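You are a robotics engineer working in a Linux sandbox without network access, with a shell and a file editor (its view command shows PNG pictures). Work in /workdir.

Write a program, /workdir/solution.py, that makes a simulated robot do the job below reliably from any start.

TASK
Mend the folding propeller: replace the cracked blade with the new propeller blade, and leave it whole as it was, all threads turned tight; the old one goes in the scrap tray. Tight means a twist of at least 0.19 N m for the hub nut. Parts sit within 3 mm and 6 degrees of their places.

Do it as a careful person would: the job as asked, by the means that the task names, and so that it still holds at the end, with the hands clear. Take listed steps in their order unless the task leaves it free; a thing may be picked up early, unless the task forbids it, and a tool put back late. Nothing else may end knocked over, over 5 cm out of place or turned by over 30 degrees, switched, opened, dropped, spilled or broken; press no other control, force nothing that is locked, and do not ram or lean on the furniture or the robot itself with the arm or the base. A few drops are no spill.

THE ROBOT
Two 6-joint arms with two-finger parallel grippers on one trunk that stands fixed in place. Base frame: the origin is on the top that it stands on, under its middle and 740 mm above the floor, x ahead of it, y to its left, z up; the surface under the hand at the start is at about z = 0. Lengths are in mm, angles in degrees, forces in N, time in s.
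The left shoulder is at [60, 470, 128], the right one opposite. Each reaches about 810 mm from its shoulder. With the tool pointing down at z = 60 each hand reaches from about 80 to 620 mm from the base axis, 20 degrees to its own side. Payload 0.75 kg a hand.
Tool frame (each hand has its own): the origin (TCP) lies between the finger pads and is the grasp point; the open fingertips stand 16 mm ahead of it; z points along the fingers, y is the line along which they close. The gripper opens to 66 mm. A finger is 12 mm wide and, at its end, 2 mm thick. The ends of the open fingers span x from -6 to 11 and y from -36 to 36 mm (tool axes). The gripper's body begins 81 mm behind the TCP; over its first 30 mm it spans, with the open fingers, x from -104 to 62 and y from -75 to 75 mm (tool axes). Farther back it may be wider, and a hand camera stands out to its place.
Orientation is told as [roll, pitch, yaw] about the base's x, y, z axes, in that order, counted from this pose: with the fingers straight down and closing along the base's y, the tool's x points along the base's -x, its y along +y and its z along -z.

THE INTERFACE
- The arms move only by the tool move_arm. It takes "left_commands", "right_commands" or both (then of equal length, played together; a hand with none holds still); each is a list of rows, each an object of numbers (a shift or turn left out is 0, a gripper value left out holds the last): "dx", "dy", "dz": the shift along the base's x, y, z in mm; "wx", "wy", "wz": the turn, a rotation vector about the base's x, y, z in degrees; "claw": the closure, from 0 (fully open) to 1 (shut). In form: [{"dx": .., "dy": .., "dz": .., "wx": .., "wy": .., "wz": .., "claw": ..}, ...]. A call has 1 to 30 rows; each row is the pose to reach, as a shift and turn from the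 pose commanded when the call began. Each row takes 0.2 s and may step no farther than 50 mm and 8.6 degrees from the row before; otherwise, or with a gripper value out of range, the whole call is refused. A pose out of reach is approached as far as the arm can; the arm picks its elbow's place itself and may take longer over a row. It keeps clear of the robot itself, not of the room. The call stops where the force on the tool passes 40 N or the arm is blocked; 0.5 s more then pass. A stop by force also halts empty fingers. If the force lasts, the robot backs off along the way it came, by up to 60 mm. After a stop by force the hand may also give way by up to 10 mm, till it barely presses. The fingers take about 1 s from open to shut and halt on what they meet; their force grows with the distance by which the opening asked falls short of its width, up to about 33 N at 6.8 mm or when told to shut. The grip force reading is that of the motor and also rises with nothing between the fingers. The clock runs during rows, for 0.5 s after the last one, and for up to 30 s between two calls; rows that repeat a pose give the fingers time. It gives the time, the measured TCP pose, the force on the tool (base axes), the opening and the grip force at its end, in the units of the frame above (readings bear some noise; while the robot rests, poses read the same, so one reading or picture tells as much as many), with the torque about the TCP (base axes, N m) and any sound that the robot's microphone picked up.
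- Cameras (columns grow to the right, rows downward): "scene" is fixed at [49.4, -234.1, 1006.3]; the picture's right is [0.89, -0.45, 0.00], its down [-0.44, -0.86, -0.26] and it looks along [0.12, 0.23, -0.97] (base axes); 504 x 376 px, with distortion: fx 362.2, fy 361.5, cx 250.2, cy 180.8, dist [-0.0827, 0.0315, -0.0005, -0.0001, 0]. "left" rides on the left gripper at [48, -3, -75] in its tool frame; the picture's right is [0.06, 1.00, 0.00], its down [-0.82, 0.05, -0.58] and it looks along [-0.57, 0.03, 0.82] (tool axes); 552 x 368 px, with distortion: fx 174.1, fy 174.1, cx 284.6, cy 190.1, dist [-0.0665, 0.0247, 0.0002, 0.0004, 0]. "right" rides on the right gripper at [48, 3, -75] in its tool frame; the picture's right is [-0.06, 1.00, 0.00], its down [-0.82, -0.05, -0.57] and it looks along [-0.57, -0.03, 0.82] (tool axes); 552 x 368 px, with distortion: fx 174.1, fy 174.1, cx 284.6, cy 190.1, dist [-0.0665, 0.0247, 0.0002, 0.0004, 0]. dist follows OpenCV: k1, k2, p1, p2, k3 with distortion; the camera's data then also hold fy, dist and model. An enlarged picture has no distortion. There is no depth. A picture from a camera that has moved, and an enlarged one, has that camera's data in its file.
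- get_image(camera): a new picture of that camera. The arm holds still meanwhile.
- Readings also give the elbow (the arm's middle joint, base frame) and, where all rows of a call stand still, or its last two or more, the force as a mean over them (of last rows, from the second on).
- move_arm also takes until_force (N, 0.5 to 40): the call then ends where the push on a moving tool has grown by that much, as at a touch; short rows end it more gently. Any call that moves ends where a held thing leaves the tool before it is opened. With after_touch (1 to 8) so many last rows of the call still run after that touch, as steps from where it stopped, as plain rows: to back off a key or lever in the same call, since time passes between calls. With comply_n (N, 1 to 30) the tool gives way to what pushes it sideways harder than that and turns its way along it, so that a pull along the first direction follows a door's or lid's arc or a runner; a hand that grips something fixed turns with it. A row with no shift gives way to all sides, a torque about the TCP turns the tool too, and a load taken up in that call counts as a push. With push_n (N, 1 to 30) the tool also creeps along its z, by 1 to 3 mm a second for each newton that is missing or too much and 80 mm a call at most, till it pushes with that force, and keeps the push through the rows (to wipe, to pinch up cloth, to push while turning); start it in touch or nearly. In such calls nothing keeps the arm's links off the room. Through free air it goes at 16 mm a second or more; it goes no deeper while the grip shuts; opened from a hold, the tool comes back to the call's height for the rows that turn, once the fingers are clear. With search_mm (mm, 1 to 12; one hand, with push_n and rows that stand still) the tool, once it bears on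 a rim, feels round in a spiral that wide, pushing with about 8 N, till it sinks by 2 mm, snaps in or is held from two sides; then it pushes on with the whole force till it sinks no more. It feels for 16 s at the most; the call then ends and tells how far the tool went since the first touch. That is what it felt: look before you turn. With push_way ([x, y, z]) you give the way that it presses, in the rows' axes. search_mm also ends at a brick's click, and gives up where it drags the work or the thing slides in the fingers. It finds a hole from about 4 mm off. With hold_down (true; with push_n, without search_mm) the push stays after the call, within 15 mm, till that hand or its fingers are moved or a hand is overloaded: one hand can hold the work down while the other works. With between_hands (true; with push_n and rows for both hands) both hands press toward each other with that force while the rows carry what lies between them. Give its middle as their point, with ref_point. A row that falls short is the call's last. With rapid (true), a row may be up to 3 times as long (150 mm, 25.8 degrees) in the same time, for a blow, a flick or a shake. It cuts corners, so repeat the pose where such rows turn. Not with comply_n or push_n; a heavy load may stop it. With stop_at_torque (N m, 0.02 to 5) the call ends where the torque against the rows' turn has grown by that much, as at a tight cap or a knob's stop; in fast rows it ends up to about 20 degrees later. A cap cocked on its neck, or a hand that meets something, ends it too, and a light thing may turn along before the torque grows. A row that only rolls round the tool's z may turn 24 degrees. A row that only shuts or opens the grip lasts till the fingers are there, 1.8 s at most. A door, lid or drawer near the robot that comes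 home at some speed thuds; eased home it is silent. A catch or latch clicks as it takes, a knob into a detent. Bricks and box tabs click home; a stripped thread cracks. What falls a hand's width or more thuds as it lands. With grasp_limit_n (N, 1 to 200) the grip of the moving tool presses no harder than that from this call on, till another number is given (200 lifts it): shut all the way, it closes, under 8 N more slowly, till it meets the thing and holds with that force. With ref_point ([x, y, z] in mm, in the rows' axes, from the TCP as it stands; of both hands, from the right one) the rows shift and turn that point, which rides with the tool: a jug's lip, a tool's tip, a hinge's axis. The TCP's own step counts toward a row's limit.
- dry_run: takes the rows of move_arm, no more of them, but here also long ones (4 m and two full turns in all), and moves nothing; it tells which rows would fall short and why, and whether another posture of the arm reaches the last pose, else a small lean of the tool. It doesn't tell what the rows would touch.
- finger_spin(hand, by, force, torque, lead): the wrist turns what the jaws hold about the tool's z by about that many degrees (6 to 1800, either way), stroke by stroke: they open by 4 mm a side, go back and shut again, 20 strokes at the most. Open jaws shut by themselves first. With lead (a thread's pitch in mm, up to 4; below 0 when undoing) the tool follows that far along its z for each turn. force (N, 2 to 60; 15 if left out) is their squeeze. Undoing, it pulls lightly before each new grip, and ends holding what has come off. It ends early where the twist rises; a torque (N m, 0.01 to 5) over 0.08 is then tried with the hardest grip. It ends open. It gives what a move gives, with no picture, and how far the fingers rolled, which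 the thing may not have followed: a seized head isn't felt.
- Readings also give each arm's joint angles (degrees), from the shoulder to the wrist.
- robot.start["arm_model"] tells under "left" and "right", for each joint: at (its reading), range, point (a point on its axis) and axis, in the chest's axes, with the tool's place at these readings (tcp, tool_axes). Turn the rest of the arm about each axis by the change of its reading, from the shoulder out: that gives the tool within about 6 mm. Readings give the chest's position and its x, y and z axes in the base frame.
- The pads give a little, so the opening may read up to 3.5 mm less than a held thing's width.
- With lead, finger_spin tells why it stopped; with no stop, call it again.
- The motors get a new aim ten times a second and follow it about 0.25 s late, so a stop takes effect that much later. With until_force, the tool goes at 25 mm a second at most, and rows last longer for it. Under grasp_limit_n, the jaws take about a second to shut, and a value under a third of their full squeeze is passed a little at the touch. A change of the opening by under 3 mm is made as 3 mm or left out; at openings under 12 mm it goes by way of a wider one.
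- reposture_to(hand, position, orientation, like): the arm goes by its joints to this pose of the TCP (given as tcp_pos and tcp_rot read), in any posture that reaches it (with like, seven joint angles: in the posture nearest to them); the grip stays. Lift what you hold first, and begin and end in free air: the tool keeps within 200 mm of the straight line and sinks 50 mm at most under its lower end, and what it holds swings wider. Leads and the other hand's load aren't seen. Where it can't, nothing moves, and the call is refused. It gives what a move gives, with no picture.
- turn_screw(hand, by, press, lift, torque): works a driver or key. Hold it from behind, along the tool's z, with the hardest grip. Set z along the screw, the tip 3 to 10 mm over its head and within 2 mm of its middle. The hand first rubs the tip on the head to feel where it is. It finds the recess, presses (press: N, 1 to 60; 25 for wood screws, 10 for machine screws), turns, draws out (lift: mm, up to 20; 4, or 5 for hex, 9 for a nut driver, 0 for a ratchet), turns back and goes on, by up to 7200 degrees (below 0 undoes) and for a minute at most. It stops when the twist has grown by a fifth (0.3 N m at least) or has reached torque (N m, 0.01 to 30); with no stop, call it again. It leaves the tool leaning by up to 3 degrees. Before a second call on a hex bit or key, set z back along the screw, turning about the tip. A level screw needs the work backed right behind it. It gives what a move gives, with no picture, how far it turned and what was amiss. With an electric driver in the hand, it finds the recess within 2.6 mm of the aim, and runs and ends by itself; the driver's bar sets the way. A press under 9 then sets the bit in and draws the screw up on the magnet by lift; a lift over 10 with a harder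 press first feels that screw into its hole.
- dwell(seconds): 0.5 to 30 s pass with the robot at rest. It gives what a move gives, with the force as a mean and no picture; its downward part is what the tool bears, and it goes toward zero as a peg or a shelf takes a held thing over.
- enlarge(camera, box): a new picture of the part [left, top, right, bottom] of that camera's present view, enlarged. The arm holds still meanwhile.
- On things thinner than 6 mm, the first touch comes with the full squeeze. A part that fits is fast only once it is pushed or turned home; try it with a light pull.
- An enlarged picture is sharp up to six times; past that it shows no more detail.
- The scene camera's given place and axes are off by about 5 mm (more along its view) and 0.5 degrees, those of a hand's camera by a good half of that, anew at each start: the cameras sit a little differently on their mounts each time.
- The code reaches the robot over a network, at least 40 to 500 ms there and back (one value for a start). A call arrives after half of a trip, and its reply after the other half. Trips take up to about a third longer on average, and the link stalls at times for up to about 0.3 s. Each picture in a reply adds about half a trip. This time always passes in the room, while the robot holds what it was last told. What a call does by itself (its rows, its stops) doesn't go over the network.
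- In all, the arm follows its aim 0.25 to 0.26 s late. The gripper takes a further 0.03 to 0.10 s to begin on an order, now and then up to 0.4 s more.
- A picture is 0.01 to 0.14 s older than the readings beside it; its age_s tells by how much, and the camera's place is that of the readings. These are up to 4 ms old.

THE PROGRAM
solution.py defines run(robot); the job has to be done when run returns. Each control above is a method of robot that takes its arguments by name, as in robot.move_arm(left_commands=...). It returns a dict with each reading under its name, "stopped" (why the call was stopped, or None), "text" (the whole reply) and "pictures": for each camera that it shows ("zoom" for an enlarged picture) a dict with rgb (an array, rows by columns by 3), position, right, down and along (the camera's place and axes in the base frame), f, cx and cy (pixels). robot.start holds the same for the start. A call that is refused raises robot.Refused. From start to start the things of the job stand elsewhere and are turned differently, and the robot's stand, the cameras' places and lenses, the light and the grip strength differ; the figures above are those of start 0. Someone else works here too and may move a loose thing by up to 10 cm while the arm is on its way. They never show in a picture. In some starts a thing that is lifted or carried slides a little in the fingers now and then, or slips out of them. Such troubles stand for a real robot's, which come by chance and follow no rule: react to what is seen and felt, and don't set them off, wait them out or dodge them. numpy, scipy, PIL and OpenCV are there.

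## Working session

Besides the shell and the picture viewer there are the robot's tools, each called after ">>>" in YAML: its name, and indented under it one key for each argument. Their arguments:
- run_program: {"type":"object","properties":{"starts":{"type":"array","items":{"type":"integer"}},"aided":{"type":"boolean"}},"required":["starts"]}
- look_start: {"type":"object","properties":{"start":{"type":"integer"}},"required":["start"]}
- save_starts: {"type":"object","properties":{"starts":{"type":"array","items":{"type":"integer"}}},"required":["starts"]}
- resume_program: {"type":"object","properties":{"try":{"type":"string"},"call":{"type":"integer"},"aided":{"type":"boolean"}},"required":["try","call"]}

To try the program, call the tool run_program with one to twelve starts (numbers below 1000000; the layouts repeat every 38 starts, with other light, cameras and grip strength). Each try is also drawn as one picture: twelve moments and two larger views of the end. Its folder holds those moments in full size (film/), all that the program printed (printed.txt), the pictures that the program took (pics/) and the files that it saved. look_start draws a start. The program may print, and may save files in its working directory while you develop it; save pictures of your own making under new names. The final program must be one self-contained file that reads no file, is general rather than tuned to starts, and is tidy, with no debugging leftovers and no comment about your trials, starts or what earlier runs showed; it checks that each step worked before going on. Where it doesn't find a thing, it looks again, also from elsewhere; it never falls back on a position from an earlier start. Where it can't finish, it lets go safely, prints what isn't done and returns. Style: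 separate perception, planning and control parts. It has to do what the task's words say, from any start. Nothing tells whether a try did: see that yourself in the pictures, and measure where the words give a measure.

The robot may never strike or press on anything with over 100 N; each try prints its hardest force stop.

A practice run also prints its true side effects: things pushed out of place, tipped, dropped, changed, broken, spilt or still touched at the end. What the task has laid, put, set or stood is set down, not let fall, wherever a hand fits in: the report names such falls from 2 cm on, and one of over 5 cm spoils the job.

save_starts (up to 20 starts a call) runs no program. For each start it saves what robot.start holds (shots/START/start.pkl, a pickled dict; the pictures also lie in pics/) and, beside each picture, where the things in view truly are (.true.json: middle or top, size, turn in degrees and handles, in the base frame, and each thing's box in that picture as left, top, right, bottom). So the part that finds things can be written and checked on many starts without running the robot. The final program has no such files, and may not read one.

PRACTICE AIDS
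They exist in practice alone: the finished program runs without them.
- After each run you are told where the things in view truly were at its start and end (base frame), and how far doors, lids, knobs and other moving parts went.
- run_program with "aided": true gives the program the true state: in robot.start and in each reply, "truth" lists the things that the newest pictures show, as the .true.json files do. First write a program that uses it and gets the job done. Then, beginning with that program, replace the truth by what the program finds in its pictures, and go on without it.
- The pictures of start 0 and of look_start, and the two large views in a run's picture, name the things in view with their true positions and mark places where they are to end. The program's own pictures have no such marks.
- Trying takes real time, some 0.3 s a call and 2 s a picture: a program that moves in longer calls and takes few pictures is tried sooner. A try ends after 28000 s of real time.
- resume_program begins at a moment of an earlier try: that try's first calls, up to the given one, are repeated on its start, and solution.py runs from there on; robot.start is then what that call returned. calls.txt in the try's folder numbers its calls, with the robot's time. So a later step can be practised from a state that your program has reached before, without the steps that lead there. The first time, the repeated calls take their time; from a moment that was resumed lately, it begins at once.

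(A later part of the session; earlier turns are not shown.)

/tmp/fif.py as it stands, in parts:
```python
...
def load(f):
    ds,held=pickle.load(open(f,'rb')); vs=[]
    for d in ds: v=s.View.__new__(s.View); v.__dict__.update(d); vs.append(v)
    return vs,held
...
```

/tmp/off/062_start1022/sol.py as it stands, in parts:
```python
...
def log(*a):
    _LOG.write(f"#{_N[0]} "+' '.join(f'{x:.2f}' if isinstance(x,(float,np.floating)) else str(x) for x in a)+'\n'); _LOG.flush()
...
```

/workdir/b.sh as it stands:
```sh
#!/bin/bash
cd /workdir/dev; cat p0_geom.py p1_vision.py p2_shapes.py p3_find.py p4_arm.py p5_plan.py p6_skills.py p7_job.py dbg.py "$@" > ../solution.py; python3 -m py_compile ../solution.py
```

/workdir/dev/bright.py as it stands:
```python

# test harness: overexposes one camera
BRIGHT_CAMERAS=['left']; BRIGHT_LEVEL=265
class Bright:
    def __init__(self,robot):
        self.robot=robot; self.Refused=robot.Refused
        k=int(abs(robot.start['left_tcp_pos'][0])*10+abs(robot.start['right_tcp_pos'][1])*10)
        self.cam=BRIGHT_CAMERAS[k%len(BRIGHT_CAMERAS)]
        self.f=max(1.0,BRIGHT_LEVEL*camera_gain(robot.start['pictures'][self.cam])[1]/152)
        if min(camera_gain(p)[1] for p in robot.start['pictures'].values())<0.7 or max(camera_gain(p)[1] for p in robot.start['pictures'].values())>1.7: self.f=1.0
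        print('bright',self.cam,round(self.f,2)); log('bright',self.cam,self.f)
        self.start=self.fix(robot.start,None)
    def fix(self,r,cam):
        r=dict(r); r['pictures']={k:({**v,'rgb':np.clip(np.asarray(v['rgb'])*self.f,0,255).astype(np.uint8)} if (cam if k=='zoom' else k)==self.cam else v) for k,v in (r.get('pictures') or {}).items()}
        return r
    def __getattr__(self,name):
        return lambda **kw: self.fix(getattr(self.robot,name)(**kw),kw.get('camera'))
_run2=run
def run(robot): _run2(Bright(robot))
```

```bash
cd /workdir; ./b.sh bright.py; cat dev/dbg.py | head -60; cat /tmp/end.py
```

```text
import pickle, os, glob, json, time, traceback
np.set_printoptions(precision=2, suppress=True, linewidth=170)
_LOG=open('log.txt','w'); _N=[0]; _REC=[]; _L=[None]; _T=[0.0]
REPLAY=None
KEEP=True
def log(*a):
    _LOG.write(f"#{_N[0]} "+' '.join(f'{x:.2f}' if isinstance(x,(float,np.floating)) else str(x) for x in a)+'\n'); _LOG.flush()
def six(p):
    R=p[:3,:3]
    if R[2,2]<0: R=R@FINGERS_DOWN
    return np.r_[p[:3,3],Rotation.from_matrix(R).as_euler('xyz',degrees=True)]
def _pack(r):
    r=dict(r); r['pictures']={k:{**v,'rgb':cv2.imencode('.png',np.asarray(v['rgb'],np.uint8))[1].tobytes()} for k,v in (r.get('pictures') or {}).items()}
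    return r
def _unpack(r):
    r=dict(r); r['pictures']={k:{**v,'rgb':cv2.imdecode(np.frombuffer(v['rgb'],np.uint8),1)} for k,v in (r.get('pictures') or {}).items()}
    return r
class Rec:
    def __init__(self,robot):
        self.robot=robot; self.old=[]; self.Refused=robot.Refused
        self.start=robot.start
        if REPLAY:
            old=pickle.load(open(f'/workdir/runs/{REPLAY[0]}/rec.pkl','rb'))
            self.start=_unpack(old[0][2]); self.old=old[1:REPLAY[1]+1]
        _REC.append(('start',{},_pack(self.start))); _L[0]=self.start
    def __getattr__(self,name):
        def f(**kw):
            if self.old:
                n,k,r=self.old.pop(0); assert n==name,(n,name,_N[0])
                r=_unpack(r)
            else:
                try: r=getattr(self.robot,name)(**kw)
                except self.Refused as e:
                    log('REFUSED',name,e); raise
            _N[0]+=1; _L[0]=r; _REC.append((name,kw,_pack(r))); _T[0]=r.get('time',_T[0])
            if r.get('stopped'): log('STOPPED',name,r['stopped'][:110])
            for l in r['text'].split('\n'):
                if l.startswith('heard'): log(l)
            return r
        return f
def st(a,tag=''):
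    log(tag,a.side,six(a.pose),'F',a.reading('force'),'T',a.reading('torque'),'w',a.opening,'g',a.reading('grasp_force'),'t',_T[0])
def truth(*names):
    for t in _L[0].get('truth') or []:
        if 'centre' in t and any(n in t['name'] for n in names): log('   truth',t['name'],t['centre'],t['yaw'],t['tilt'])
def extra(r): log('   text:',' | '.join(l for l in r['text'].split('\n') if not l.startswith(('left','right','chest','time'))))
def keep(tag,view,*items):
    if not KEEP: return
    im=np.clip(view.image,0,255).astype(np.uint8)[:,:,::-1].copy()
    im[view.hidden>0]=im[view.hidden>0]*0.7+np.array([40,0,0])
    v=copy.copy(view); v.image=np.clip(v.image,0,255).astype(np.uint8)
    if KEEP==2 or KEEP is True: pickle.dump((v.__dict__,[p for s,p in items]),open(f'v{_N[0]:03d}_{tag}.pkl','wb'))
    for shape,place in items:
        for c in shape:
            pts=c.outline(carry(inverse(place),view.camera[:3,3]))[0]
            if len(pts):
                for u in view.pixels(carry(place,pts))[::2]:
                    if abs(u).max()<2000: cv2.circle(im,tuple(np.round(u*8).astype(int)),5,(255,0,255),-1,cv2.LINE_AA,3)
    cv2.imwrite(f'v{_N[0]:03d}_{tag}.png',im)
def done(): pickle.dump(_REC,open('rec.pkl','wb'))
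import pickle,sys,glob,re
for d in sorted(glob.glob(f'/workdir/runs/{sys.argv[1]}_start*')):
    R=pickle.load(open(d+'/rec.pkl','rb')); last={}
    mx=0
    for n,(name,kw,r) in enumerate(R):
        for s in ('left','right'):
            f=r.get(s+'_force')
            if f: mx=max(mx,sum(v*v for v in f)**.5)
        for t in r.get('truth') or []:
            if 'centre' in t and any(k in t['name'] for k in ('propeller','cracked','clamp','nut','spinner')):
                k=t['name']
                if k=='propeller blade': k+=('R' if t['yaw']<0 else 'L')
                last[k]=(t['tilt'],t['centre'][2])
    tw=[l.split('twists')[1].split('w')[0] for l in open(d+'/log.txt') if 'twists' in l]
    tw=[max(map(float,re.findall(r'-?\d+\.\d*',x))) for x in tw]
    print(d[-12:],{k[:4]+k[-1]:v for k,v in last.items()},tw,round(mx))
```

>>> run_program:
  starts: [310,318,319,320]
  aided: true

```text
start 310: the program ran to its end; ended at 753 s after 439 calls; force stops 0; side effects: none; picture: runs/064_start310/film.png
truly, at the start (base frame, mm): propeller blade middle [254.0, 351.0, 28.0], turned 16.0 degrees; propeller blade middle [165.0, 203.0, 49.0], turned 90.0 degrees; clamp bar middle [165.0, 100.0, 57.0], turned -90.0 degrees; spinner middle [165.0, 100.0, 85.0], turned -90.0 degrees; cracked blade middle [165.0, -3.0, 49.0], turned -90.0 degrees; scrap tray top [254.0, -230.0, 4.0], turned -79.0 degrees; field case middle [520.0, -330.0, 38.0], turned -90.0 degrees; scrap tray middle [254.0, -230.0, 14.0], turned -79.0 degrees; blade rest middle [252.0, 350.0, 12.0], turned -74.0 degrees; parts bin middle [500.0, 440.0, 30.0], turned -90.0 degrees; leaflet middle [505.0, 80.0, 133.0], turned -87.0 degrees
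truly, at the end (base frame, mm): propeller blade middle [168.0, -2.0, 55.0], turned -88.0 degrees; propeller blade middle [165.0, 203.0, 49.0], turned 90.0 degrees; clamp bar middle [164.0, 100.0, 58.0], turned -90.0 degrees; spinner middle [165.0, 100.0, 85.0], turned -90.0 degrees; cracked blade middle [254.0, -225.0, 8.0], turned -170.0 degrees; scrap tray top [255.0, -230.0, 4.0], turned -79.0 degrees; blade rest middle [252.0, 350.0, 12.0], turned -74.0 degrees; parts bin middle [500.0, 440.0, 30.0], turned -90.0 degrees; parts bin middle [500.0, 610.0, 30.0], turned -90.0 degrees; field case middle [520.0, -330.0, 38.0], turned -90.0 degrees; scrap tray middle [255.0, -230.0, 14.0], turned -79.0 degrees
bright left 1.99
The propeller is mended.

start 318: the program ran to its end; ended at 811 s after 503 calls; force stops 0; side effects: none; picture: runs/064_start318/film.png
truly, at the start (base frame, mm): propeller blade middle [152.0, 262.0, 28.0], turned -22.0 degrees; propeller blade middle [165.0, 103.0, 49.0], turned 90.0 degrees; clamp bar middle [165.0, 0.0, 57.0], turned -90.0 degrees; spinner middle [165.0, 0.0, 85.0], turned -90.0 degrees; cracked blade middle [165.0, -103.0, 49.0], turned -90.0 degrees; scrap tray top [132.0, -268.0, 4.0], turned -86.0 degrees; leaflet middle [409.0, 14.0, 133.0], turned -92.0 degrees; blade rest middle [151.0, 263.0, 12.0], turned -112.0 degrees; scrap tray middle [132.0, -268.0, 14.0], turned -86.0 degrees; parts bin middle [500.0, 340.0, 30.0], turned -90.0 degrees; field case middle [520.0, -430.0, 38.0], turned -90.0 degrees
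truly, at the end (base frame, mm): propeller blade middle [165.0, -102.0, 49.0], turned -90.0 degrees; propeller blade middle [165.0, 103.0, 49.0], turned 90.0 degrees; clamp bar middle [165.0, 0.0, 57.0], turned -91.0 degrees; spinner middle [165.0, 0.0, 85.0], turned -76.0 degrees; cracked blade middle [131.0, -265.0, 8.0], turned -177.0 degrees; scrap tray top [134.0, -267.0, 4.0], turned -86.0 degrees; parts bin middle [500.0, 510.0, 30.0], turned -90.0 degrees; field case middle [520.0, -430.0, 38.0], turned -90.0 degrees; parts bin middle [500.0, 340.0, 30.0], turned -90.0 degrees; blade rest middle [151.0, 263.0, 12.0], turned -112.0 degrees; scrap tray middle [134.0, -267.0, 14.0], turned -86.0 degrees
bright left 1.91
Could not fit the new blade: the new blade is not where it was.
The propeller is mended.

start 319: the program ran to its end; ended at 1295 s after 772 calls; force stops 0; side effects: none; picture: runs/064_start319/film.png
truly, at the start (base frame, mm): propeller blade middle [193.0, 238.0, 28.0], turned 4.0 degrees; propeller blade middle [215.0, 103.0, 49.0], turned 90.0 degrees; clamp bar middle [215.0, 0.0, 57.0], turned -90.0 degrees; spinner middle [215.0, 0.0, 85.0], turned -90.0 degrees; cracked blade middle [215.0, -103.0, 49.0], turned -90.0 degrees; scrap tray top [262.0, -284.0, 4.0], turned -104.0 degrees; scrap tray middle [262.0, -284.0, 14.0], turned -104.0 degrees; blade rest middle [192.0, 238.0, 12.0], turned -86.0 degrees; leaflet middle [573.0, 5.0, 133.0], turned -98.0 degrees; parts bin middle [550.0, 340.0, 30.0], turned -90.0 degrees; copper link middle [-20.0, -200.0, 8.0], turned -90.0 degrees; field case middle [570.0, -430.0, 38.0], turned -90.0 degrees
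truly, at the end (base frame, mm): propeller blade middle [215.0, -103.0, 49.0], turned -90.0 degrees; propeller blade middle [215.0, 103.0, 49.0], turned 90.0 degrees; clamp bar middle [215.0, 0.0, 57.0], turned -90.0 degrees; spinner middle [215.0, 0.0, 85.0], turned -106.0 degrees; cracked blade middle [260.0, -277.0, 6.0], turned 166.0 degrees; scrap tray top [262.0, -284.0, 4.0], turned -104.0 degrees; scrap tray middle [262.0, -284.0, 14.0], turned -104.0 degrees; field case middle [570.0, -430.0, 38.0], turned -90.0 degrees; parts bin middle [550.0, 510.0, 30.0], turned -90.0 degrees; parts bin middle [550.0, 340.0, 30.0], turned -90.0 degrees; blade rest middle [192.0, 238.0, 12.0], turned -86.0 degrees
bright left 1.73
Could not put the cracked blade in the scrap tray: the right arm did not get there: stopped in row 12 (right hand): the held thing left the tool; the commanded pose is now the measured one.
Could not fit the new blade: the new blade is not on its seat.
Could not fit the new blade: the new blade is not on its seat.
The propeller is mended.

start 320: the program ran to its end; ended at 644 s after 493 calls; force stops 0; side effects: none; picture: runs/064_start320/film.png
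truly, at the start (base frame, mm): propeller blade middle [241.0, 269.0, 28.0], turned 22.0 degrees; propeller blade middle [215.0, 103.0, 49.0], turned 90.0 degrees; clamp bar middle [215.0, 0.0, 57.0], turned -90.0 degrees; spinner middle [215.0, 0.0, 85.0], turned -90.0 degrees; cracked blade middle [215.0, -103.0, 49.0], turned -90.0 degrees; scrap tray top [171.0, -297.0, 4.0], turned -118.0 degrees; blade rest middle [239.0, 268.0, 12.0], turned -68.0 degrees; leaflet middle [547.0, 22.0, 133.0], turned -86.0 degrees; scrap tray middle [171.0, -297.0, 14.0], turned -118.0 degrees; parts bin middle [550.0, 340.0, 30.0], turned -90.0 degrees; copper link middle [-20.0, -200.0, 8.0], turned -90.0 degrees; field case middle [570.0, -430.0, 38.0], turned -90.0 degrees
truly, at the end (base frame, mm): propeller blade middle [215.0, -103.0, 49.0], turned -90.0 degrees; propeller blade middle [215.0, 103.0, 49.0], turned 90.0 degrees; clamp bar middle [215.0, -1.0, 57.0], turned -91.0 degrees; spinner middle [215.0, 0.0, 85.0], turned -91.0 degrees; cracked blade middle [172.0, -295.0, 8.0], turned 153.0 degrees; scrap tray top [171.0, -297.0, 4.0], turned -118.0 degrees; parts bin middle [550.0, 510.0, 30.0], turned -90.0 degrees; field case middle [570.0, -430.0, 38.0], turned -90.0 degrees; blade rest middle [239.0, 268.0, 12.0], turned -68.0 degrees; scrap tray middle [171.0, -297.0, 14.0], turned -118.0 degrees; parts bin middle [550.0, 340.0, 30.0], turned -90.0 degrees
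bright left 1.53
Could not fit the new blade: the new blade is not on its seat.
The propeller is mended.
```

```bash
cd /workdir; python3 /tmp/end.py 064; sed -n '/fit the new blade/,/start the hub nut/p' runs/064_start310/log.txt | cut -c1-220
```

```text
064_start310 {'propL': (0, 49.0), 'clamr': (1, 58.0), 'spinr': (0, 85.0), 'crace': (0, 8.0), 'hub t': (0, 70.0), 'propR': (4, 55.0)} [0.37] 29
064_start318 {'propR': (0, 49.0), 'propL': (0, 49.0), 'clamr': (0, 57.0), 'spinr': (0, 85.0), 'crace': (0, 8.0), 'hub t': (0, 69.0)} [0.36] 26
064_start319 {'propL': (0, 49.0), 'clamr': (0, 57.0), 'spinr': (0, 85.0), 'crace': (177, 6.0), 'hub t': (0, 69.0), 'propR': (0, 49.0)} [0.18, 0.38] 37
064_start320 {'propL': (0, 49.0), 'clamr': (0, 57.0), 'spinr': (0, 85.0), 'crace': (0, 8.0), 'hub t': (0, 69.0), 'propR': (0, 49.0)} [0.1, 0.41] 34
#186 ===== fit the new blade 345.60
#188 find new blade [0.9, 0.89, 0.88, 0.87, 0.5, 0.5]
#188    fit [176.76 328.41  23.72  -0.28   0.29  16.12] 0.40 0.89 220
#188    fit [182.38 339.4    5.24   0.07  -0.5   15.6 ] 0.51 0.89 220
#188    fit [ 319.74  368.77   22.56    0.29   -0.48 -164.69] 0.56 0.83 204
#188    fit [ 327.85  380.2     4.05    0.04   -0.04 -165.  ] 0.06 0.85 209
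#188    fit [ 319.9   368.94   22.26    0.29   -0.47 -164.7 ] 0.56 0.83 204
#188    fit [ 328.    380.37    3.77    0.04   -0.04 -165.03] 0.06 0.85 210
#188    fit [176.7  328.3   23.9   -0.29   0.3   16.12] 0.41 0.89 220
#188    fit [182.3  339.28   5.43   0.08  -0.5   15.61] 0.51 0.89 220
#188    truth propeller blade [254.0, 351.0, 28.0] 16.00 0
#188    truth propeller blade [165.0, 203.0, 49.0] 90.00 0
#188    truth cracked blade [254.0, -225.0, 8.0] -170.00 0
#188    truth blade rest [252.0, 350.0, 12.0] -74.00 0
#191 find new blade [0.81, 0.79, 0.67, 0.66, 0.37, 0.37]
#191    fit [181.16 324.94  14.99   0.16  -1.39  16.94] 1.40 0.74 183
#191    fit [ 323.91  365.22    3.51    0.21   -0.18 -163.66] 0.27 0.45 117
#191    fit [181.68 326.21  19.05   0.08   0.04  16.45] 0.09 0.74 184
#191    fit [ 326.03  366.22   14.22   -0.41    0.47 -164.82] 0.63 0.50 131
#191    fit [ 324.87  365.5     6.77   -0.04   -0.25 -164.15] 0.26 0.46 120
#191    fit [181.14 324.9   14.88   0.18  -1.42  16.94] 1.44 0.74 183
#191    fit [181.66 326.17  18.92   0.08   0.02  16.45] 0.09 0.75 186
#191    truth propeller blade [254.0, 351.0, 28.0] 16.00 0
#191    truth propeller blade [165.0, 203.0, 49.0] 90.00 0
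#191    truth cracked blade [254.0, -225.0, 8.0] -170.00 0
#191    truth blade rest [252.0, 350.0, 12.0] -74.00 0
#191 grip new blade left [20.5  0.  17.5  0.   0.   0. ] [181.66 326.17  18.92   0.08   0.02  16.45] 21.03
#194 find new blade [0.84, 0.81, 0.73, 0.71, 0.42, 0.41]
#194    fit [179.8  325.19  19.83  -0.56   0.55  16.3 ] 0.78 0.89 233
#194    fit [ 326.38  369.11    9.17    0.07   -1.7  -162.72] 1.70 0.44 116
#194    fit [179.48 325.15  24.08  -0.31   1.85  16.37] 1.87 0.87 227
#194    fit [ 325.84  367.16   13.3    -0.52   -0.54 -163.79] 0.75 0.43 112
#194    fit [ 326.53  369.      9.45    0.04   -1.76 -162.8 ] 1.76 0.45 118
#194    fit [179.8  325.19  19.8   -0.56   0.53  16.3 ] 0.77 0.89 232
#194    fit [ 330.39  369.46   19.21   -0.      0.69 -163.3 ] 0.69 0.41 107
#194    fit [179.47 325.15  24.08  -0.31   1.86  16.37] 1.88 0.87 228
#194    truth propeller blade [254.0, 351.0, 28.0] 16.00 0
#194    truth propeller blade [165.0, 203.0, 49.0] 90.00 0
#194    truth cracked blade [254.0, -225.0, 8.0] -170.00 0
#194    truth blade rest [252.0, 350.0, 12.0] -74.00 0
#198 close new blade [179.57 326.02  23.86  -1.09  -0.98  14.49] [-0.24  0.83  4.02 -0.1  -1.61 -1.82] 0.71 263 [0.04 0.04 0.22 0.4  0.39 0.15]
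#204 shut on new blade left [200.21 330.99  41.53  -1.36  -1.45  14.53] F [1.4, 0.1, -1.1] T [-0.25, -0.22, -0.01] w 18.00 g 33.10 t 386.20
#207    unsure [ 0.39 -1.43  0.21  0.39  0.17  0.78] 0.53 0.61
#207 load new blade [22.05 -1.41 17.32 -0.15  0.52  0.16] [ 0.38 -1.41  0.21  0.12  0.05  0.13] 0.54 160 [0.03 0.02 0.13 0.22 0.26 0.25]
#210 load new blade [21.28 -1.31 18.73 -1.12 -3.59  0.02] [-0.77  0.1   1.41 -0.96 -4.12 -0.16] 0.56 168 [0.07 0.05 0.21 0.49 0.74 0.94]
#210 bearing [ 1.76  0.38 -0.34  0.59  0.41  0.05] 0.98 569 [0.04 0.14 0.1  0.22 0.08 0.05]
#213    unsure [ 0.51  0.01 -0.35  0.04  3.43 -0.04] 0.51 1.93
#213 load new blade [21.36 -1.3  18.51 -1.06 -3.63  0.02] [ 0.07  0.01 -0.22  0.05 -0.03 -0.  ] 0.47 140 [0.06 0.04 0.21 0.28 0.29 0.3 ]
#213 bearing [ 0.09 -0.31  0.83 -0.16  0.14  0.09] 0.98 549 [0.03 0.13 0.08 0.2  0.07 0.04]
#216    unsure [ 0.66 -0.14 -0.53  0.8   3.64  0.09] 0.44 1.02
#216 load new blade [20.91 -1.29 19.05 -1.05 -3.82  0.03] [-0.45  0.01  0.53  0.02 -0.19  0.01] 0.35 105 [0.08 0.05 0.27 0.29 0.29 0.3 ]
#216 bearing [-0.09  0.41 -0.59  0.05 -0.08 -0.18] 0.95 529 [0.03 0.11 0.07 0.17 0.07 0.04]
#220    unsure [ 1.02 -0.07 -0.89  0.77  3.17  0.2 ] 0.44 0.93
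#220 load new blade [21.59 -1.3  18.2  -0.98 -3.8   0.04] [ 0.68 -0.01 -0.84  0.07  0.02  0.02] 0.43 130 [0.06 0.04 0.22 0.29 0.29 0.3 ]
#220 bearing [ 0.27 -0.74  1.35 -0.17 -0.    0.15] 0.97 541 [0.03 0.12 0.07 0.18 0.07 0.04]
#220 line up [ 0.01 -0.14 -1.58 -0.24  0.1  -0.11]
#223 load new blade [20.46 -0.92 22.07 -1.23 -6.88 -0.05] [-1.13  0.38  3.87 -0.25 -3.09 -0.12] 0.65 194 [0.06 0.08 0.26 0.65 0.5  0.91]
#223 bearing [-0.32  0.65 -0.77  0.21  0.01 -0.01] 0.95 522 [0.04 0.11 0.06 0.17 0.08 0.04]
#223 slid left [161.72  49.67  65.26  -1.11   4.65 -89.69] F [-0.8, -0.8, 8.4] T [0.35, 0.0, -0.01] w 17.70 g 32.70 t 410.20
#223    miss [-0.08 -0.05 15.06  2.23  0.14 -0.22]
#224 pressed left [161.76  48.96  65.05  -0.93   6.75 -89.73] F [-2.3, 17.3, 7.5] T [-0.36, -0.16, 0.06] w 17.70 g 32.90 t 413.40
#224    miss [-0.2  -0.07 -0.55  0.13  0.31 -0.16]
#229 bearing [ 0.31  0.07  0.36 -0.11  0.12 -0.  ] 0.92 541 [0.03 0.13 0.08 0.2  0.07 0.04]
#229 seat new blade (45.0,) [-0.26 -0.01 44.16 -0.22 -0.19  0.81] 0.61 218
#229 wing [-0.58 -2.1  -0.8   0.21 -1.01  3.97] 0.23 36
#229 ===== keep the good blade in its place 418.40
#229 ===== fit the clamp bar 418.40
#229 grip clamp bar left [ 3.  0. 18.  0.  0.  0.] [251.47 196.42  -0.03   0.53  -0.57 -89.48] 0.00
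#232 find clamp bar [0.9, 0.61, 0.57]
#232    fit [253.09 197.29   1.76  -0.18  -0.16  90.56] 0.24 0.98 198
#232    truth clamp bar [255.0, 200.0, 5.0] -90.00 0
#236 close clamp bar [253.41 196.78   0.99   0.8   -0.89 -89.38] [ 0.32 -0.51 -0.78 -1.04 -0.63  0.07] 0.85 345 [0.13 0.05 0.19 0.38 0.97 0.08]
#244 shut on clamp bar left [254.13 193.55  20.95   1.03  -1.88 -89.2 ] F [1.7, -2.6, 1.4] T [0.11, 0.04, 0.05] w 23.40 g 32.70 t 442.10
#247    unsure [ 0.11 -0.04  0.07 -0.1  -1.14  0.1 ] 0.54 0.69
#247 load clamp bar [ 4.02 -0.01 20.18  0.22  0.81  0.18] [ 0.12 -0.01  0.35 -0.01 -0.19 -0.01] 0.54 176 [0.05 0.06 0.18 0.28 0.27 0.12]
#247    truth clamp bar [257.0, 199.0, 25.0] -90.00 0
#250    unsure [ 0.1  -0.06 -0.23  0.77 -0.1  -0.16] 0.48 0.65
#250 load clamp bar [ 4.14 -0.01 20.02  0.35  0.81  0.09] [ 0.12  0.   -0.16  0.13 -0.   -0.1 ] 0.47 155 [0.04 0.07 0.19 0.28 0.27 0.15]
#250    truth clamp bar [162.0, 100.0, 101.0] -90.00 2
#250 bearing [-0.81  0.26 -1.6  -0.19 -0.15 -0.16] 0.59 266 [0.05 0.23 0.18 0.32 0.12 0.08]
#253    unsure [ 0.01 -0.07 -0.02  0.57  0.18 -0.04] 0.46 0.67
#253 load clamp bar [ 4.14 -0.03 19.98  0.46  0.81  0.08] [-0.   -0.02 -0.04  0.1   0.01 -0.01] 0.46 152 [0.05 0.07 0.19 0.28 0.27 0.15]
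#253    truth clamp bar [163.0, 100.0, 93.0] -90.00 2
#253 bearing [-0.13 -0.    0.14 -0.14 -0.02 -0.03] 0.59 277 [0.05 0.2  0.17 0.29 0.12 0.08]
#261    unsure [ 0.07 -0.03  0.06  0.74  0.4  -0.2 ] 0.48 0.66
#261 load clamp bar [ 4.16  0.02 20.    0.58  0.86 -0.08] [ 0.03  0.05  0.03  0.12  0.05 -0.17] 0.50 163 [0.05 0.06 0.2  0.28 0.27 0.12]
#261    truth clamp bar [165.0, 100.0, 95.0] -90.00 1
#261 bearing [-0.42 -1.04  0.85  0.19 -0.06 -0.04] 0.57 272 [0.05 0.22 0.17 0.3  0.11 0.08]
#261 line up [ 0.31  0.58 -0.97  0.3  -0.25 -0.21]
#269    unsure [-0.02 -0.1  -0.09  0.59 -0.02  0.04] 0.48 0.62
#269 load clamp bar [ 4.14 -0.   19.95  0.69  0.85 -0.07] [-0.03 -0.02 -0.05  0.12 -0.01  0.02] 0.49 159 [0.04 0.07 0.19 0.28 0.27 0.14]
#269    truth clamp bar [165.0, 101.0, 95.0] -90.00 1
#269 bearing [ 0.08  0.7  -0.72  0.02 -0.15 -0.01] 0.58 278 [0.04 0.21 0.19 0.29 0.12 0.08]
#269 line up [ 0.06 -0.33 -0.6   0.49 -0.12 -0.18]
#272    unsure [ 0.05 -0.1   0.03  0.44  0.25  0.1 ] 0.47 0.67
#272 load clamp bar [ 4.17 -0.05 19.95  0.79  0.88  0.02] [ 0.03 -0.05 -0.    0.1   0.03  0.09] 0.47 154 [0.05 0.08 0.2  0.28 0.27 0.16]
#272    truth clamp bar [164.0, 101.0, 82.0] -90.00 2
#272 bearing [ 0.44  0.11  0.48 -0.29  0.36  0.02] 0.59 298 [0.05 0.2  0.14 0.3  0.11 0.09]
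#272 slid left [159.49  94.67  97.53   0.37  -0.73 -89.93] F [1.2, -0.4, 4.9] T [0.25, 0.13, -0.03] w 23.40 g 32.80 t 473.30
#272    miss [ 0.49 -0.79  8.47 -0.15 -0.42  0.22]
#273 pressed left [159.49  94.24  73.41   1.03  -0.94 -89.74] F [1.5, -1.1, 19.1] T [0.62, 0.05, -0.04] w 23.40 g 33.70 t 478.90
#273    miss [ 0.27 -0.29 -0.41  0.06  0.24  0.02]
#278 bearing [0.31 0.01 0.89 0.01 0.05 0.1 ] 0.69 589 [0.04 0.13 0.09 0.2  0.07 0.05]
#278 seat clamp bar (53.0,) [-0.42  0.01 53.44  0.08 -0.25 -0.04] 0.93 304
#278 ===== start the hub nut 483.50
```

View /workdir/runs/064_start310/film.png

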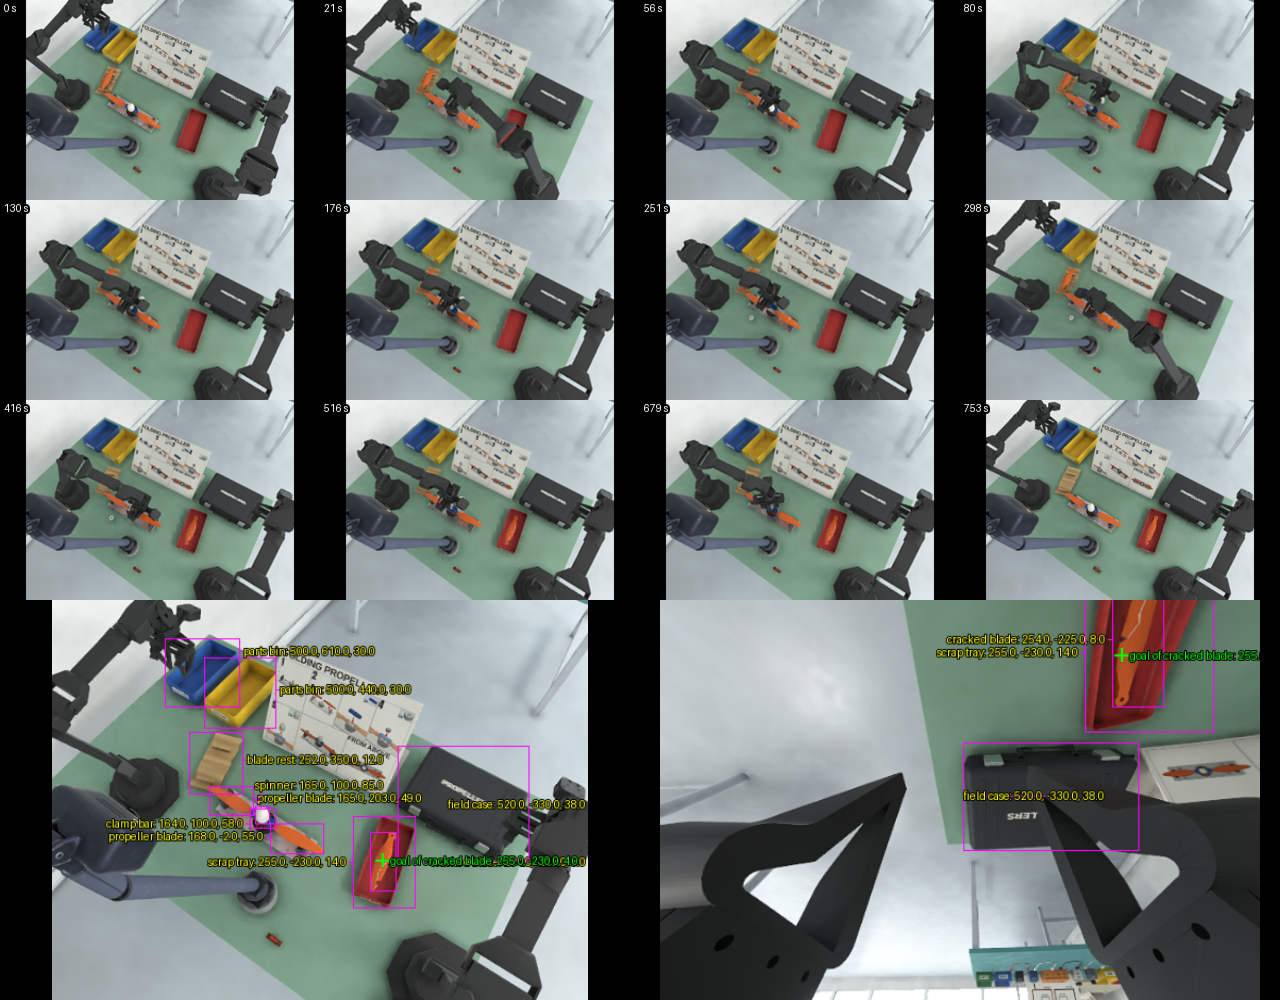

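```bash
cd /workdir; python3 - <<'E'
import pickle
R=pickle.load(open('runs/064_start310/rec.pkl','rb'))
last=None
for n,(name,kw,r) in enumerate(R):
    if n<200: continue
    for t in r.get('truth') or []:
        if t['name']=='propeller blade' and 'centre' in t and t['centre'][1]<150:
            s=(tuple(t['centre']),t['yaw'],t['tilt'])
            if s!=last: print(n,name,s)
            last=s
E
ls runs/064_start310/ | grep -E 'v2(1|2)' ; cat /tmp/sheet.py
```

```text
208 move_arm ((169.0, -3.0, 97.0), -87.0, 1)
211 move_arm ((167.0, -3.0, 74.0), -87.0, 5)
214 move_arm ((168.0, 0.0, 59.0), -87.0, 6)
215 get_image ((168.0, 0.0, 58.0), -87.0, 6)
216 enlarge ((168.0, 0.0, 58.0), -87.0, 5)
217 move_arm ((168.0, -1.0, 61.0), -87.0, 5)
218 move_arm ((169.0, -1.0, 62.0), -87.0, 5)
219 get_image ((169.0, -2.0, 62.0), -87.0, 5)
220 enlarge ((169.0, -2.0, 63.0), -87.0, 5)
221 move_arm ((168.0, -2.0, 55.0), -87.0, 4)
224 move_arm ((168.0, -3.0, 55.0), -87.0, 4)
226 move_arm ((168.0, -3.0, 53.0), -88.0, 6)
273 move_arm ((168.0, -3.0, 54.0), -88.0, 4)
274 move_arm ((168.0, -3.0, 55.0), -88.0, 4)
275 move_arm ((168.0, -3.0, 54.0), -88.0, 4)
380 move_arm ((168.0, -3.0, 55.0), -88.0, 4)
384 move_arm ((168.0, -2.0, 55.0), -88.0, 4)
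v210_bearing.pkl
v210_bearing.png
v210_load.pkl
v210_load.png
v213_bearing.pkl
v213_bearing.png
v213_load.pkl
v213_load.png
v216_bearing.pkl
v216_bearing.png
v216_load.pkl
v216_load.png
v220_bearing.pkl
v220_bearing.png
v220_load.pkl
v220_load.png
v223_bearing.pkl
v223_bearing.png
v223_load.pkl
v223_load.png
v229_bearing.pkl
v229_bearing.png
v229_seat.pkl
v229_seat.png
v229_wing.pkl
v229_wing.png
import cv2,glob,numpy as np,sys,os
run,lo,hi=sys.argv[1],int(sys.argv[2]),int(sys.argv[3]); pat=sys.argv[4] if len(sys.argv)>4 else ''
fs=[f for f in sorted(glob.glob(f'/workdir/runs/{run}/pics/*{pat}.png')) if lo<=int(os.path.basename(f).split('_')[0])<=hi][:24]
ims=[]
for f in fs:
    im=cv2.resize(cv2.imread(f),(276,184)); cv2.putText(im,os.path.basename(f)[:-4],(4,16),0,0.5,(0,255,255),1); ims.append(im)
while len(ims)%4: ims.append(np.zeros_like(ims[0]))
cv2.imwrite('/tmp/m.png',np.vstack([np.hstack(ims[i:i+4]) for i in range(0,len(ims),4)]))
```

```bash
cd /workdir; python3 - <<'E'
import cv2,numpy as np
d='runs/064_start310/'
ims=[cv2.imread(d+f) for f in ('v220_load.png','v223_load.png','v229_seat.png','v229_wing.png')]
ims=[cv2.resize(i,(660,440)) for i in ims]
cv2.imwrite('/tmp/m.png',np.vstack([np.hstack(ims[:2]),np.hstack(ims[2:])]))
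E
```

```text
(no output)
```

View /tmp/m.png

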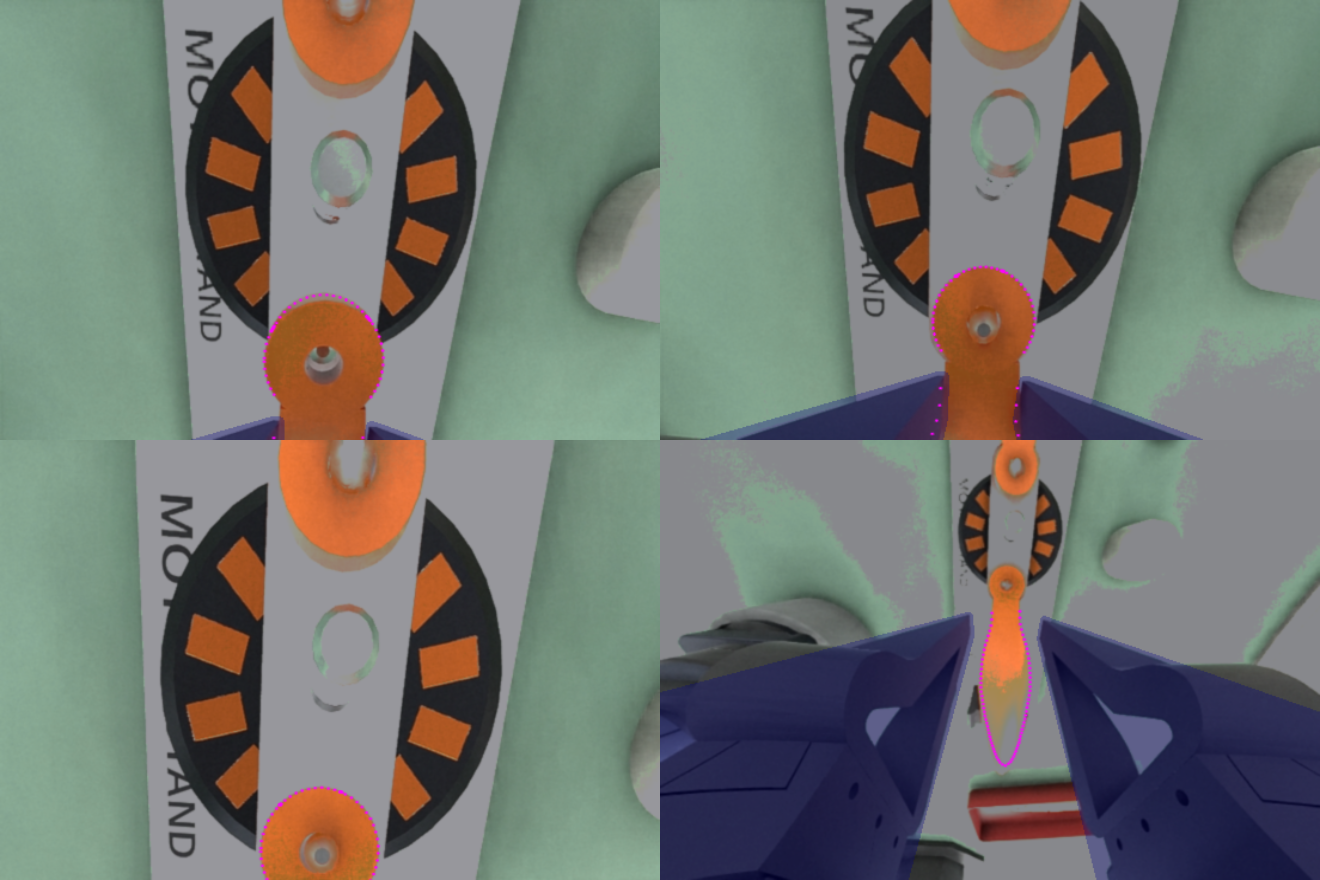

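```bash
cd /workdir; cat > /tmp/wingstat.py <<'E'
import pickle,glob,re,sys,numpy as np,os
rows=[]
for d in sorted(glob.glob('/workdir/runs/0[3-6]*_start*')):
    if not os.path.exists(d+'/rec.pkl') or not os.path.exists(d+'/log.txt'): continue
    if int(os.path.basename(d)[:3])<40: continue
    L=open(d+'/log.txt').read().split('\n')
    W=[(int(l.split()[0][1:]),l) for l in L if re.match(r'#\d+ wing ',l)]
    if not W: continue
    R=pickle.load(open(d+'/rec.pkl','rb'))
    br=any('bright' in l and float(l.split()[-1])>1.01 for l in L[:3])
    for n,l in W:
        v=[float(x) for x in re.findall(r'-?\d+\.?\d*(?:e-?\d+)?',l.split('wing')[1])]
        T=[]
        for k in (n,n-1,n-2):
            if k<len(R):
                T=[(t['centre'],t['yaw'],t['tilt']) for t in R[k][2].get('truth') or [] if t['name']=='propeller blade' and 'centre' in t]
                if len(T)>=2: break
        worst=max(T,key=lambda t:abs(abs(t[1])-90)+t[2]) if T else None
        print(os.path.basename(d),'B' if br else ' ',n,np.round(v,1).tolist(),worst and (worst[0][2],worst[1],worst[2]))
E
python3 /tmp/wingstat.py > /tmp/ws.txt; wc -l /tmp/ws.txt; python3 - <<'E'
import re,numpy as np
for l in open('/tmp/ws.txt'):
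    v=eval(l[l.index('['):l.index(']')+1]); t=eval(l[l.index(']')+1:])
    if abs(v[5])>1.2 or v[6]<0.4 or (t and (abs(abs(t[1])-90)>1 or t[2]>0)): print(l.strip())
E
```

```text
175 /tmp/ws.txt
049_start143   352 [0.0, -0.3, -0.8, 0.0, -0.2, 0.1, 0.7, 108.0] (34.0, 56.0, 22)
049_start158   186 [-1.1, -2.0, 0.1, 1.0, 0.5, 0.6, 0.6, 91.0] (28.0, 16.0, 0)
049_start159   187 [-0.3, 0.4, -0.0, -0.1, -0.2, 0.2, 0.7, 117.0] (28.0, 26.0, 0)
051_start143   299 [0.2, 0.0, 0.9, -0.1, -0.2, -0.0, 0.9, 149.0] (30.0, 58.0, 161)
051_start163   433 [-0.0, -0.6, 0.4, 0.1, -0.4, -0.2, 0.9, 137.0] (42.0, 62.0, 7)
051_start163   438 [0.0, 0.0, 0.0, 0.0, 0.0, 0.0, 0.0, 0.0] (42.0, 62.0, 7)
054_start198   185 [-0.6, 0.3, 0.2, 0.4, -0.3, -0.1, 0.9, 138.0] (28.0, 17.0, 0)
061_start1026   240 [0.3, 0.1, -0.8, 0.0, -0.0, 1.8, 0.1, 16.0] (49.0, -90.0, 0)
061_start305 B 295 [0.1, -0.2, -0.6, -0.1, 1.4, -4.8, 0.3, 42.0] (49.0, -90.0, 0)
061_start305 B 345 [0.6, -0.7, -2.1, 0.4, 1.8, -3.9, 0.2, 37.0] (49.0, -90.0, 0)
062_start1026   228 [0.5, 0.3, -0.6, -0.1, 0.2, 3.0, 0.1, 16.0] (49.0, -90.0, 0)
063_start310 B 233 [0.3, -1.5, -0.5, 0.1, 0.5, -2.0, 0.1, 20.0] (49.0, -90.0, 0)
063_start311 B 252 [-0.5, -1.2, -1.0, 0.2, -0.5, 1.3, 0.3, 47.0] (49.0, -90.0, 0)
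063_start312 B 254 [-0.2, -1.7, -0.6, 0.2, -0.0, -0.9, 0.1, 21.0] (49.0, -90.0, 0)
063_start313 B 288 [0.2, -0.4, -0.3, 0.1, -0.0, 1.2, 0.1, 18.0] (49.0, -90.0, 0)
063_start314 B 239 [-0.0, -0.0, -0.1, 0.0, -0.0, -0.1, 0.0, 0.0] (49.0, -90.0, 0)
063_start315 B 254 [-0.3, -2.2, -1.1, 0.4, -0.8, 1.2, 0.2, 38.0] (49.0, -90.0, 0)
063_start316 B 252 [0.1, -0.4, -0.3, 0.0, -0.0, 0.7, 0.2, 26.0] (49.0, -90.0, 0)
064_start310 B 229 [-0.6, -2.1, -0.8, 0.2, -1.0, 4.0, 0.2, 36.0] (53.0, -88.0, 6)
064_start318 B 276 [-0.1, -1.4, -0.3, 0.1, -0.4, 0.6, 0.2, 33.0] (49.0, -90.0, 0)
064_start319 B 295 [-0.3, -2.2, -2.0, 0.6, -0.4, 4.8, 0.3, 48.0] (54.0, -86.0, 6)
064_start319 B 306 [0.2, -0.3, -0.2, 0.0, -1.5, 4.8, 1.0, 84.0] (54.0, -86.0, 6)
064_start319 B 383 [-0.3, -2.1, -0.7, 0.2, -0.8, 4.9, 0.4, 60.0] (54.0, -85.0, 6)
064_start319 B 394 [0.1, -0.6, 0.4, -0.3, -1.3, 5.1, 1.0, 86.0] (54.0, -85.0, 6)
064_start319 B 499 [-0.4, -1.4, -1.4, 0.5, -0.5, 0.9, 0.3, 48.0] (49.0, -90.0, 0)
064_start320 B 236 [-0.0, -0.9, -0.5, 0.1, -0.2, 0.2, 0.1, 16.0] (49.0, -90.0, 0)
```

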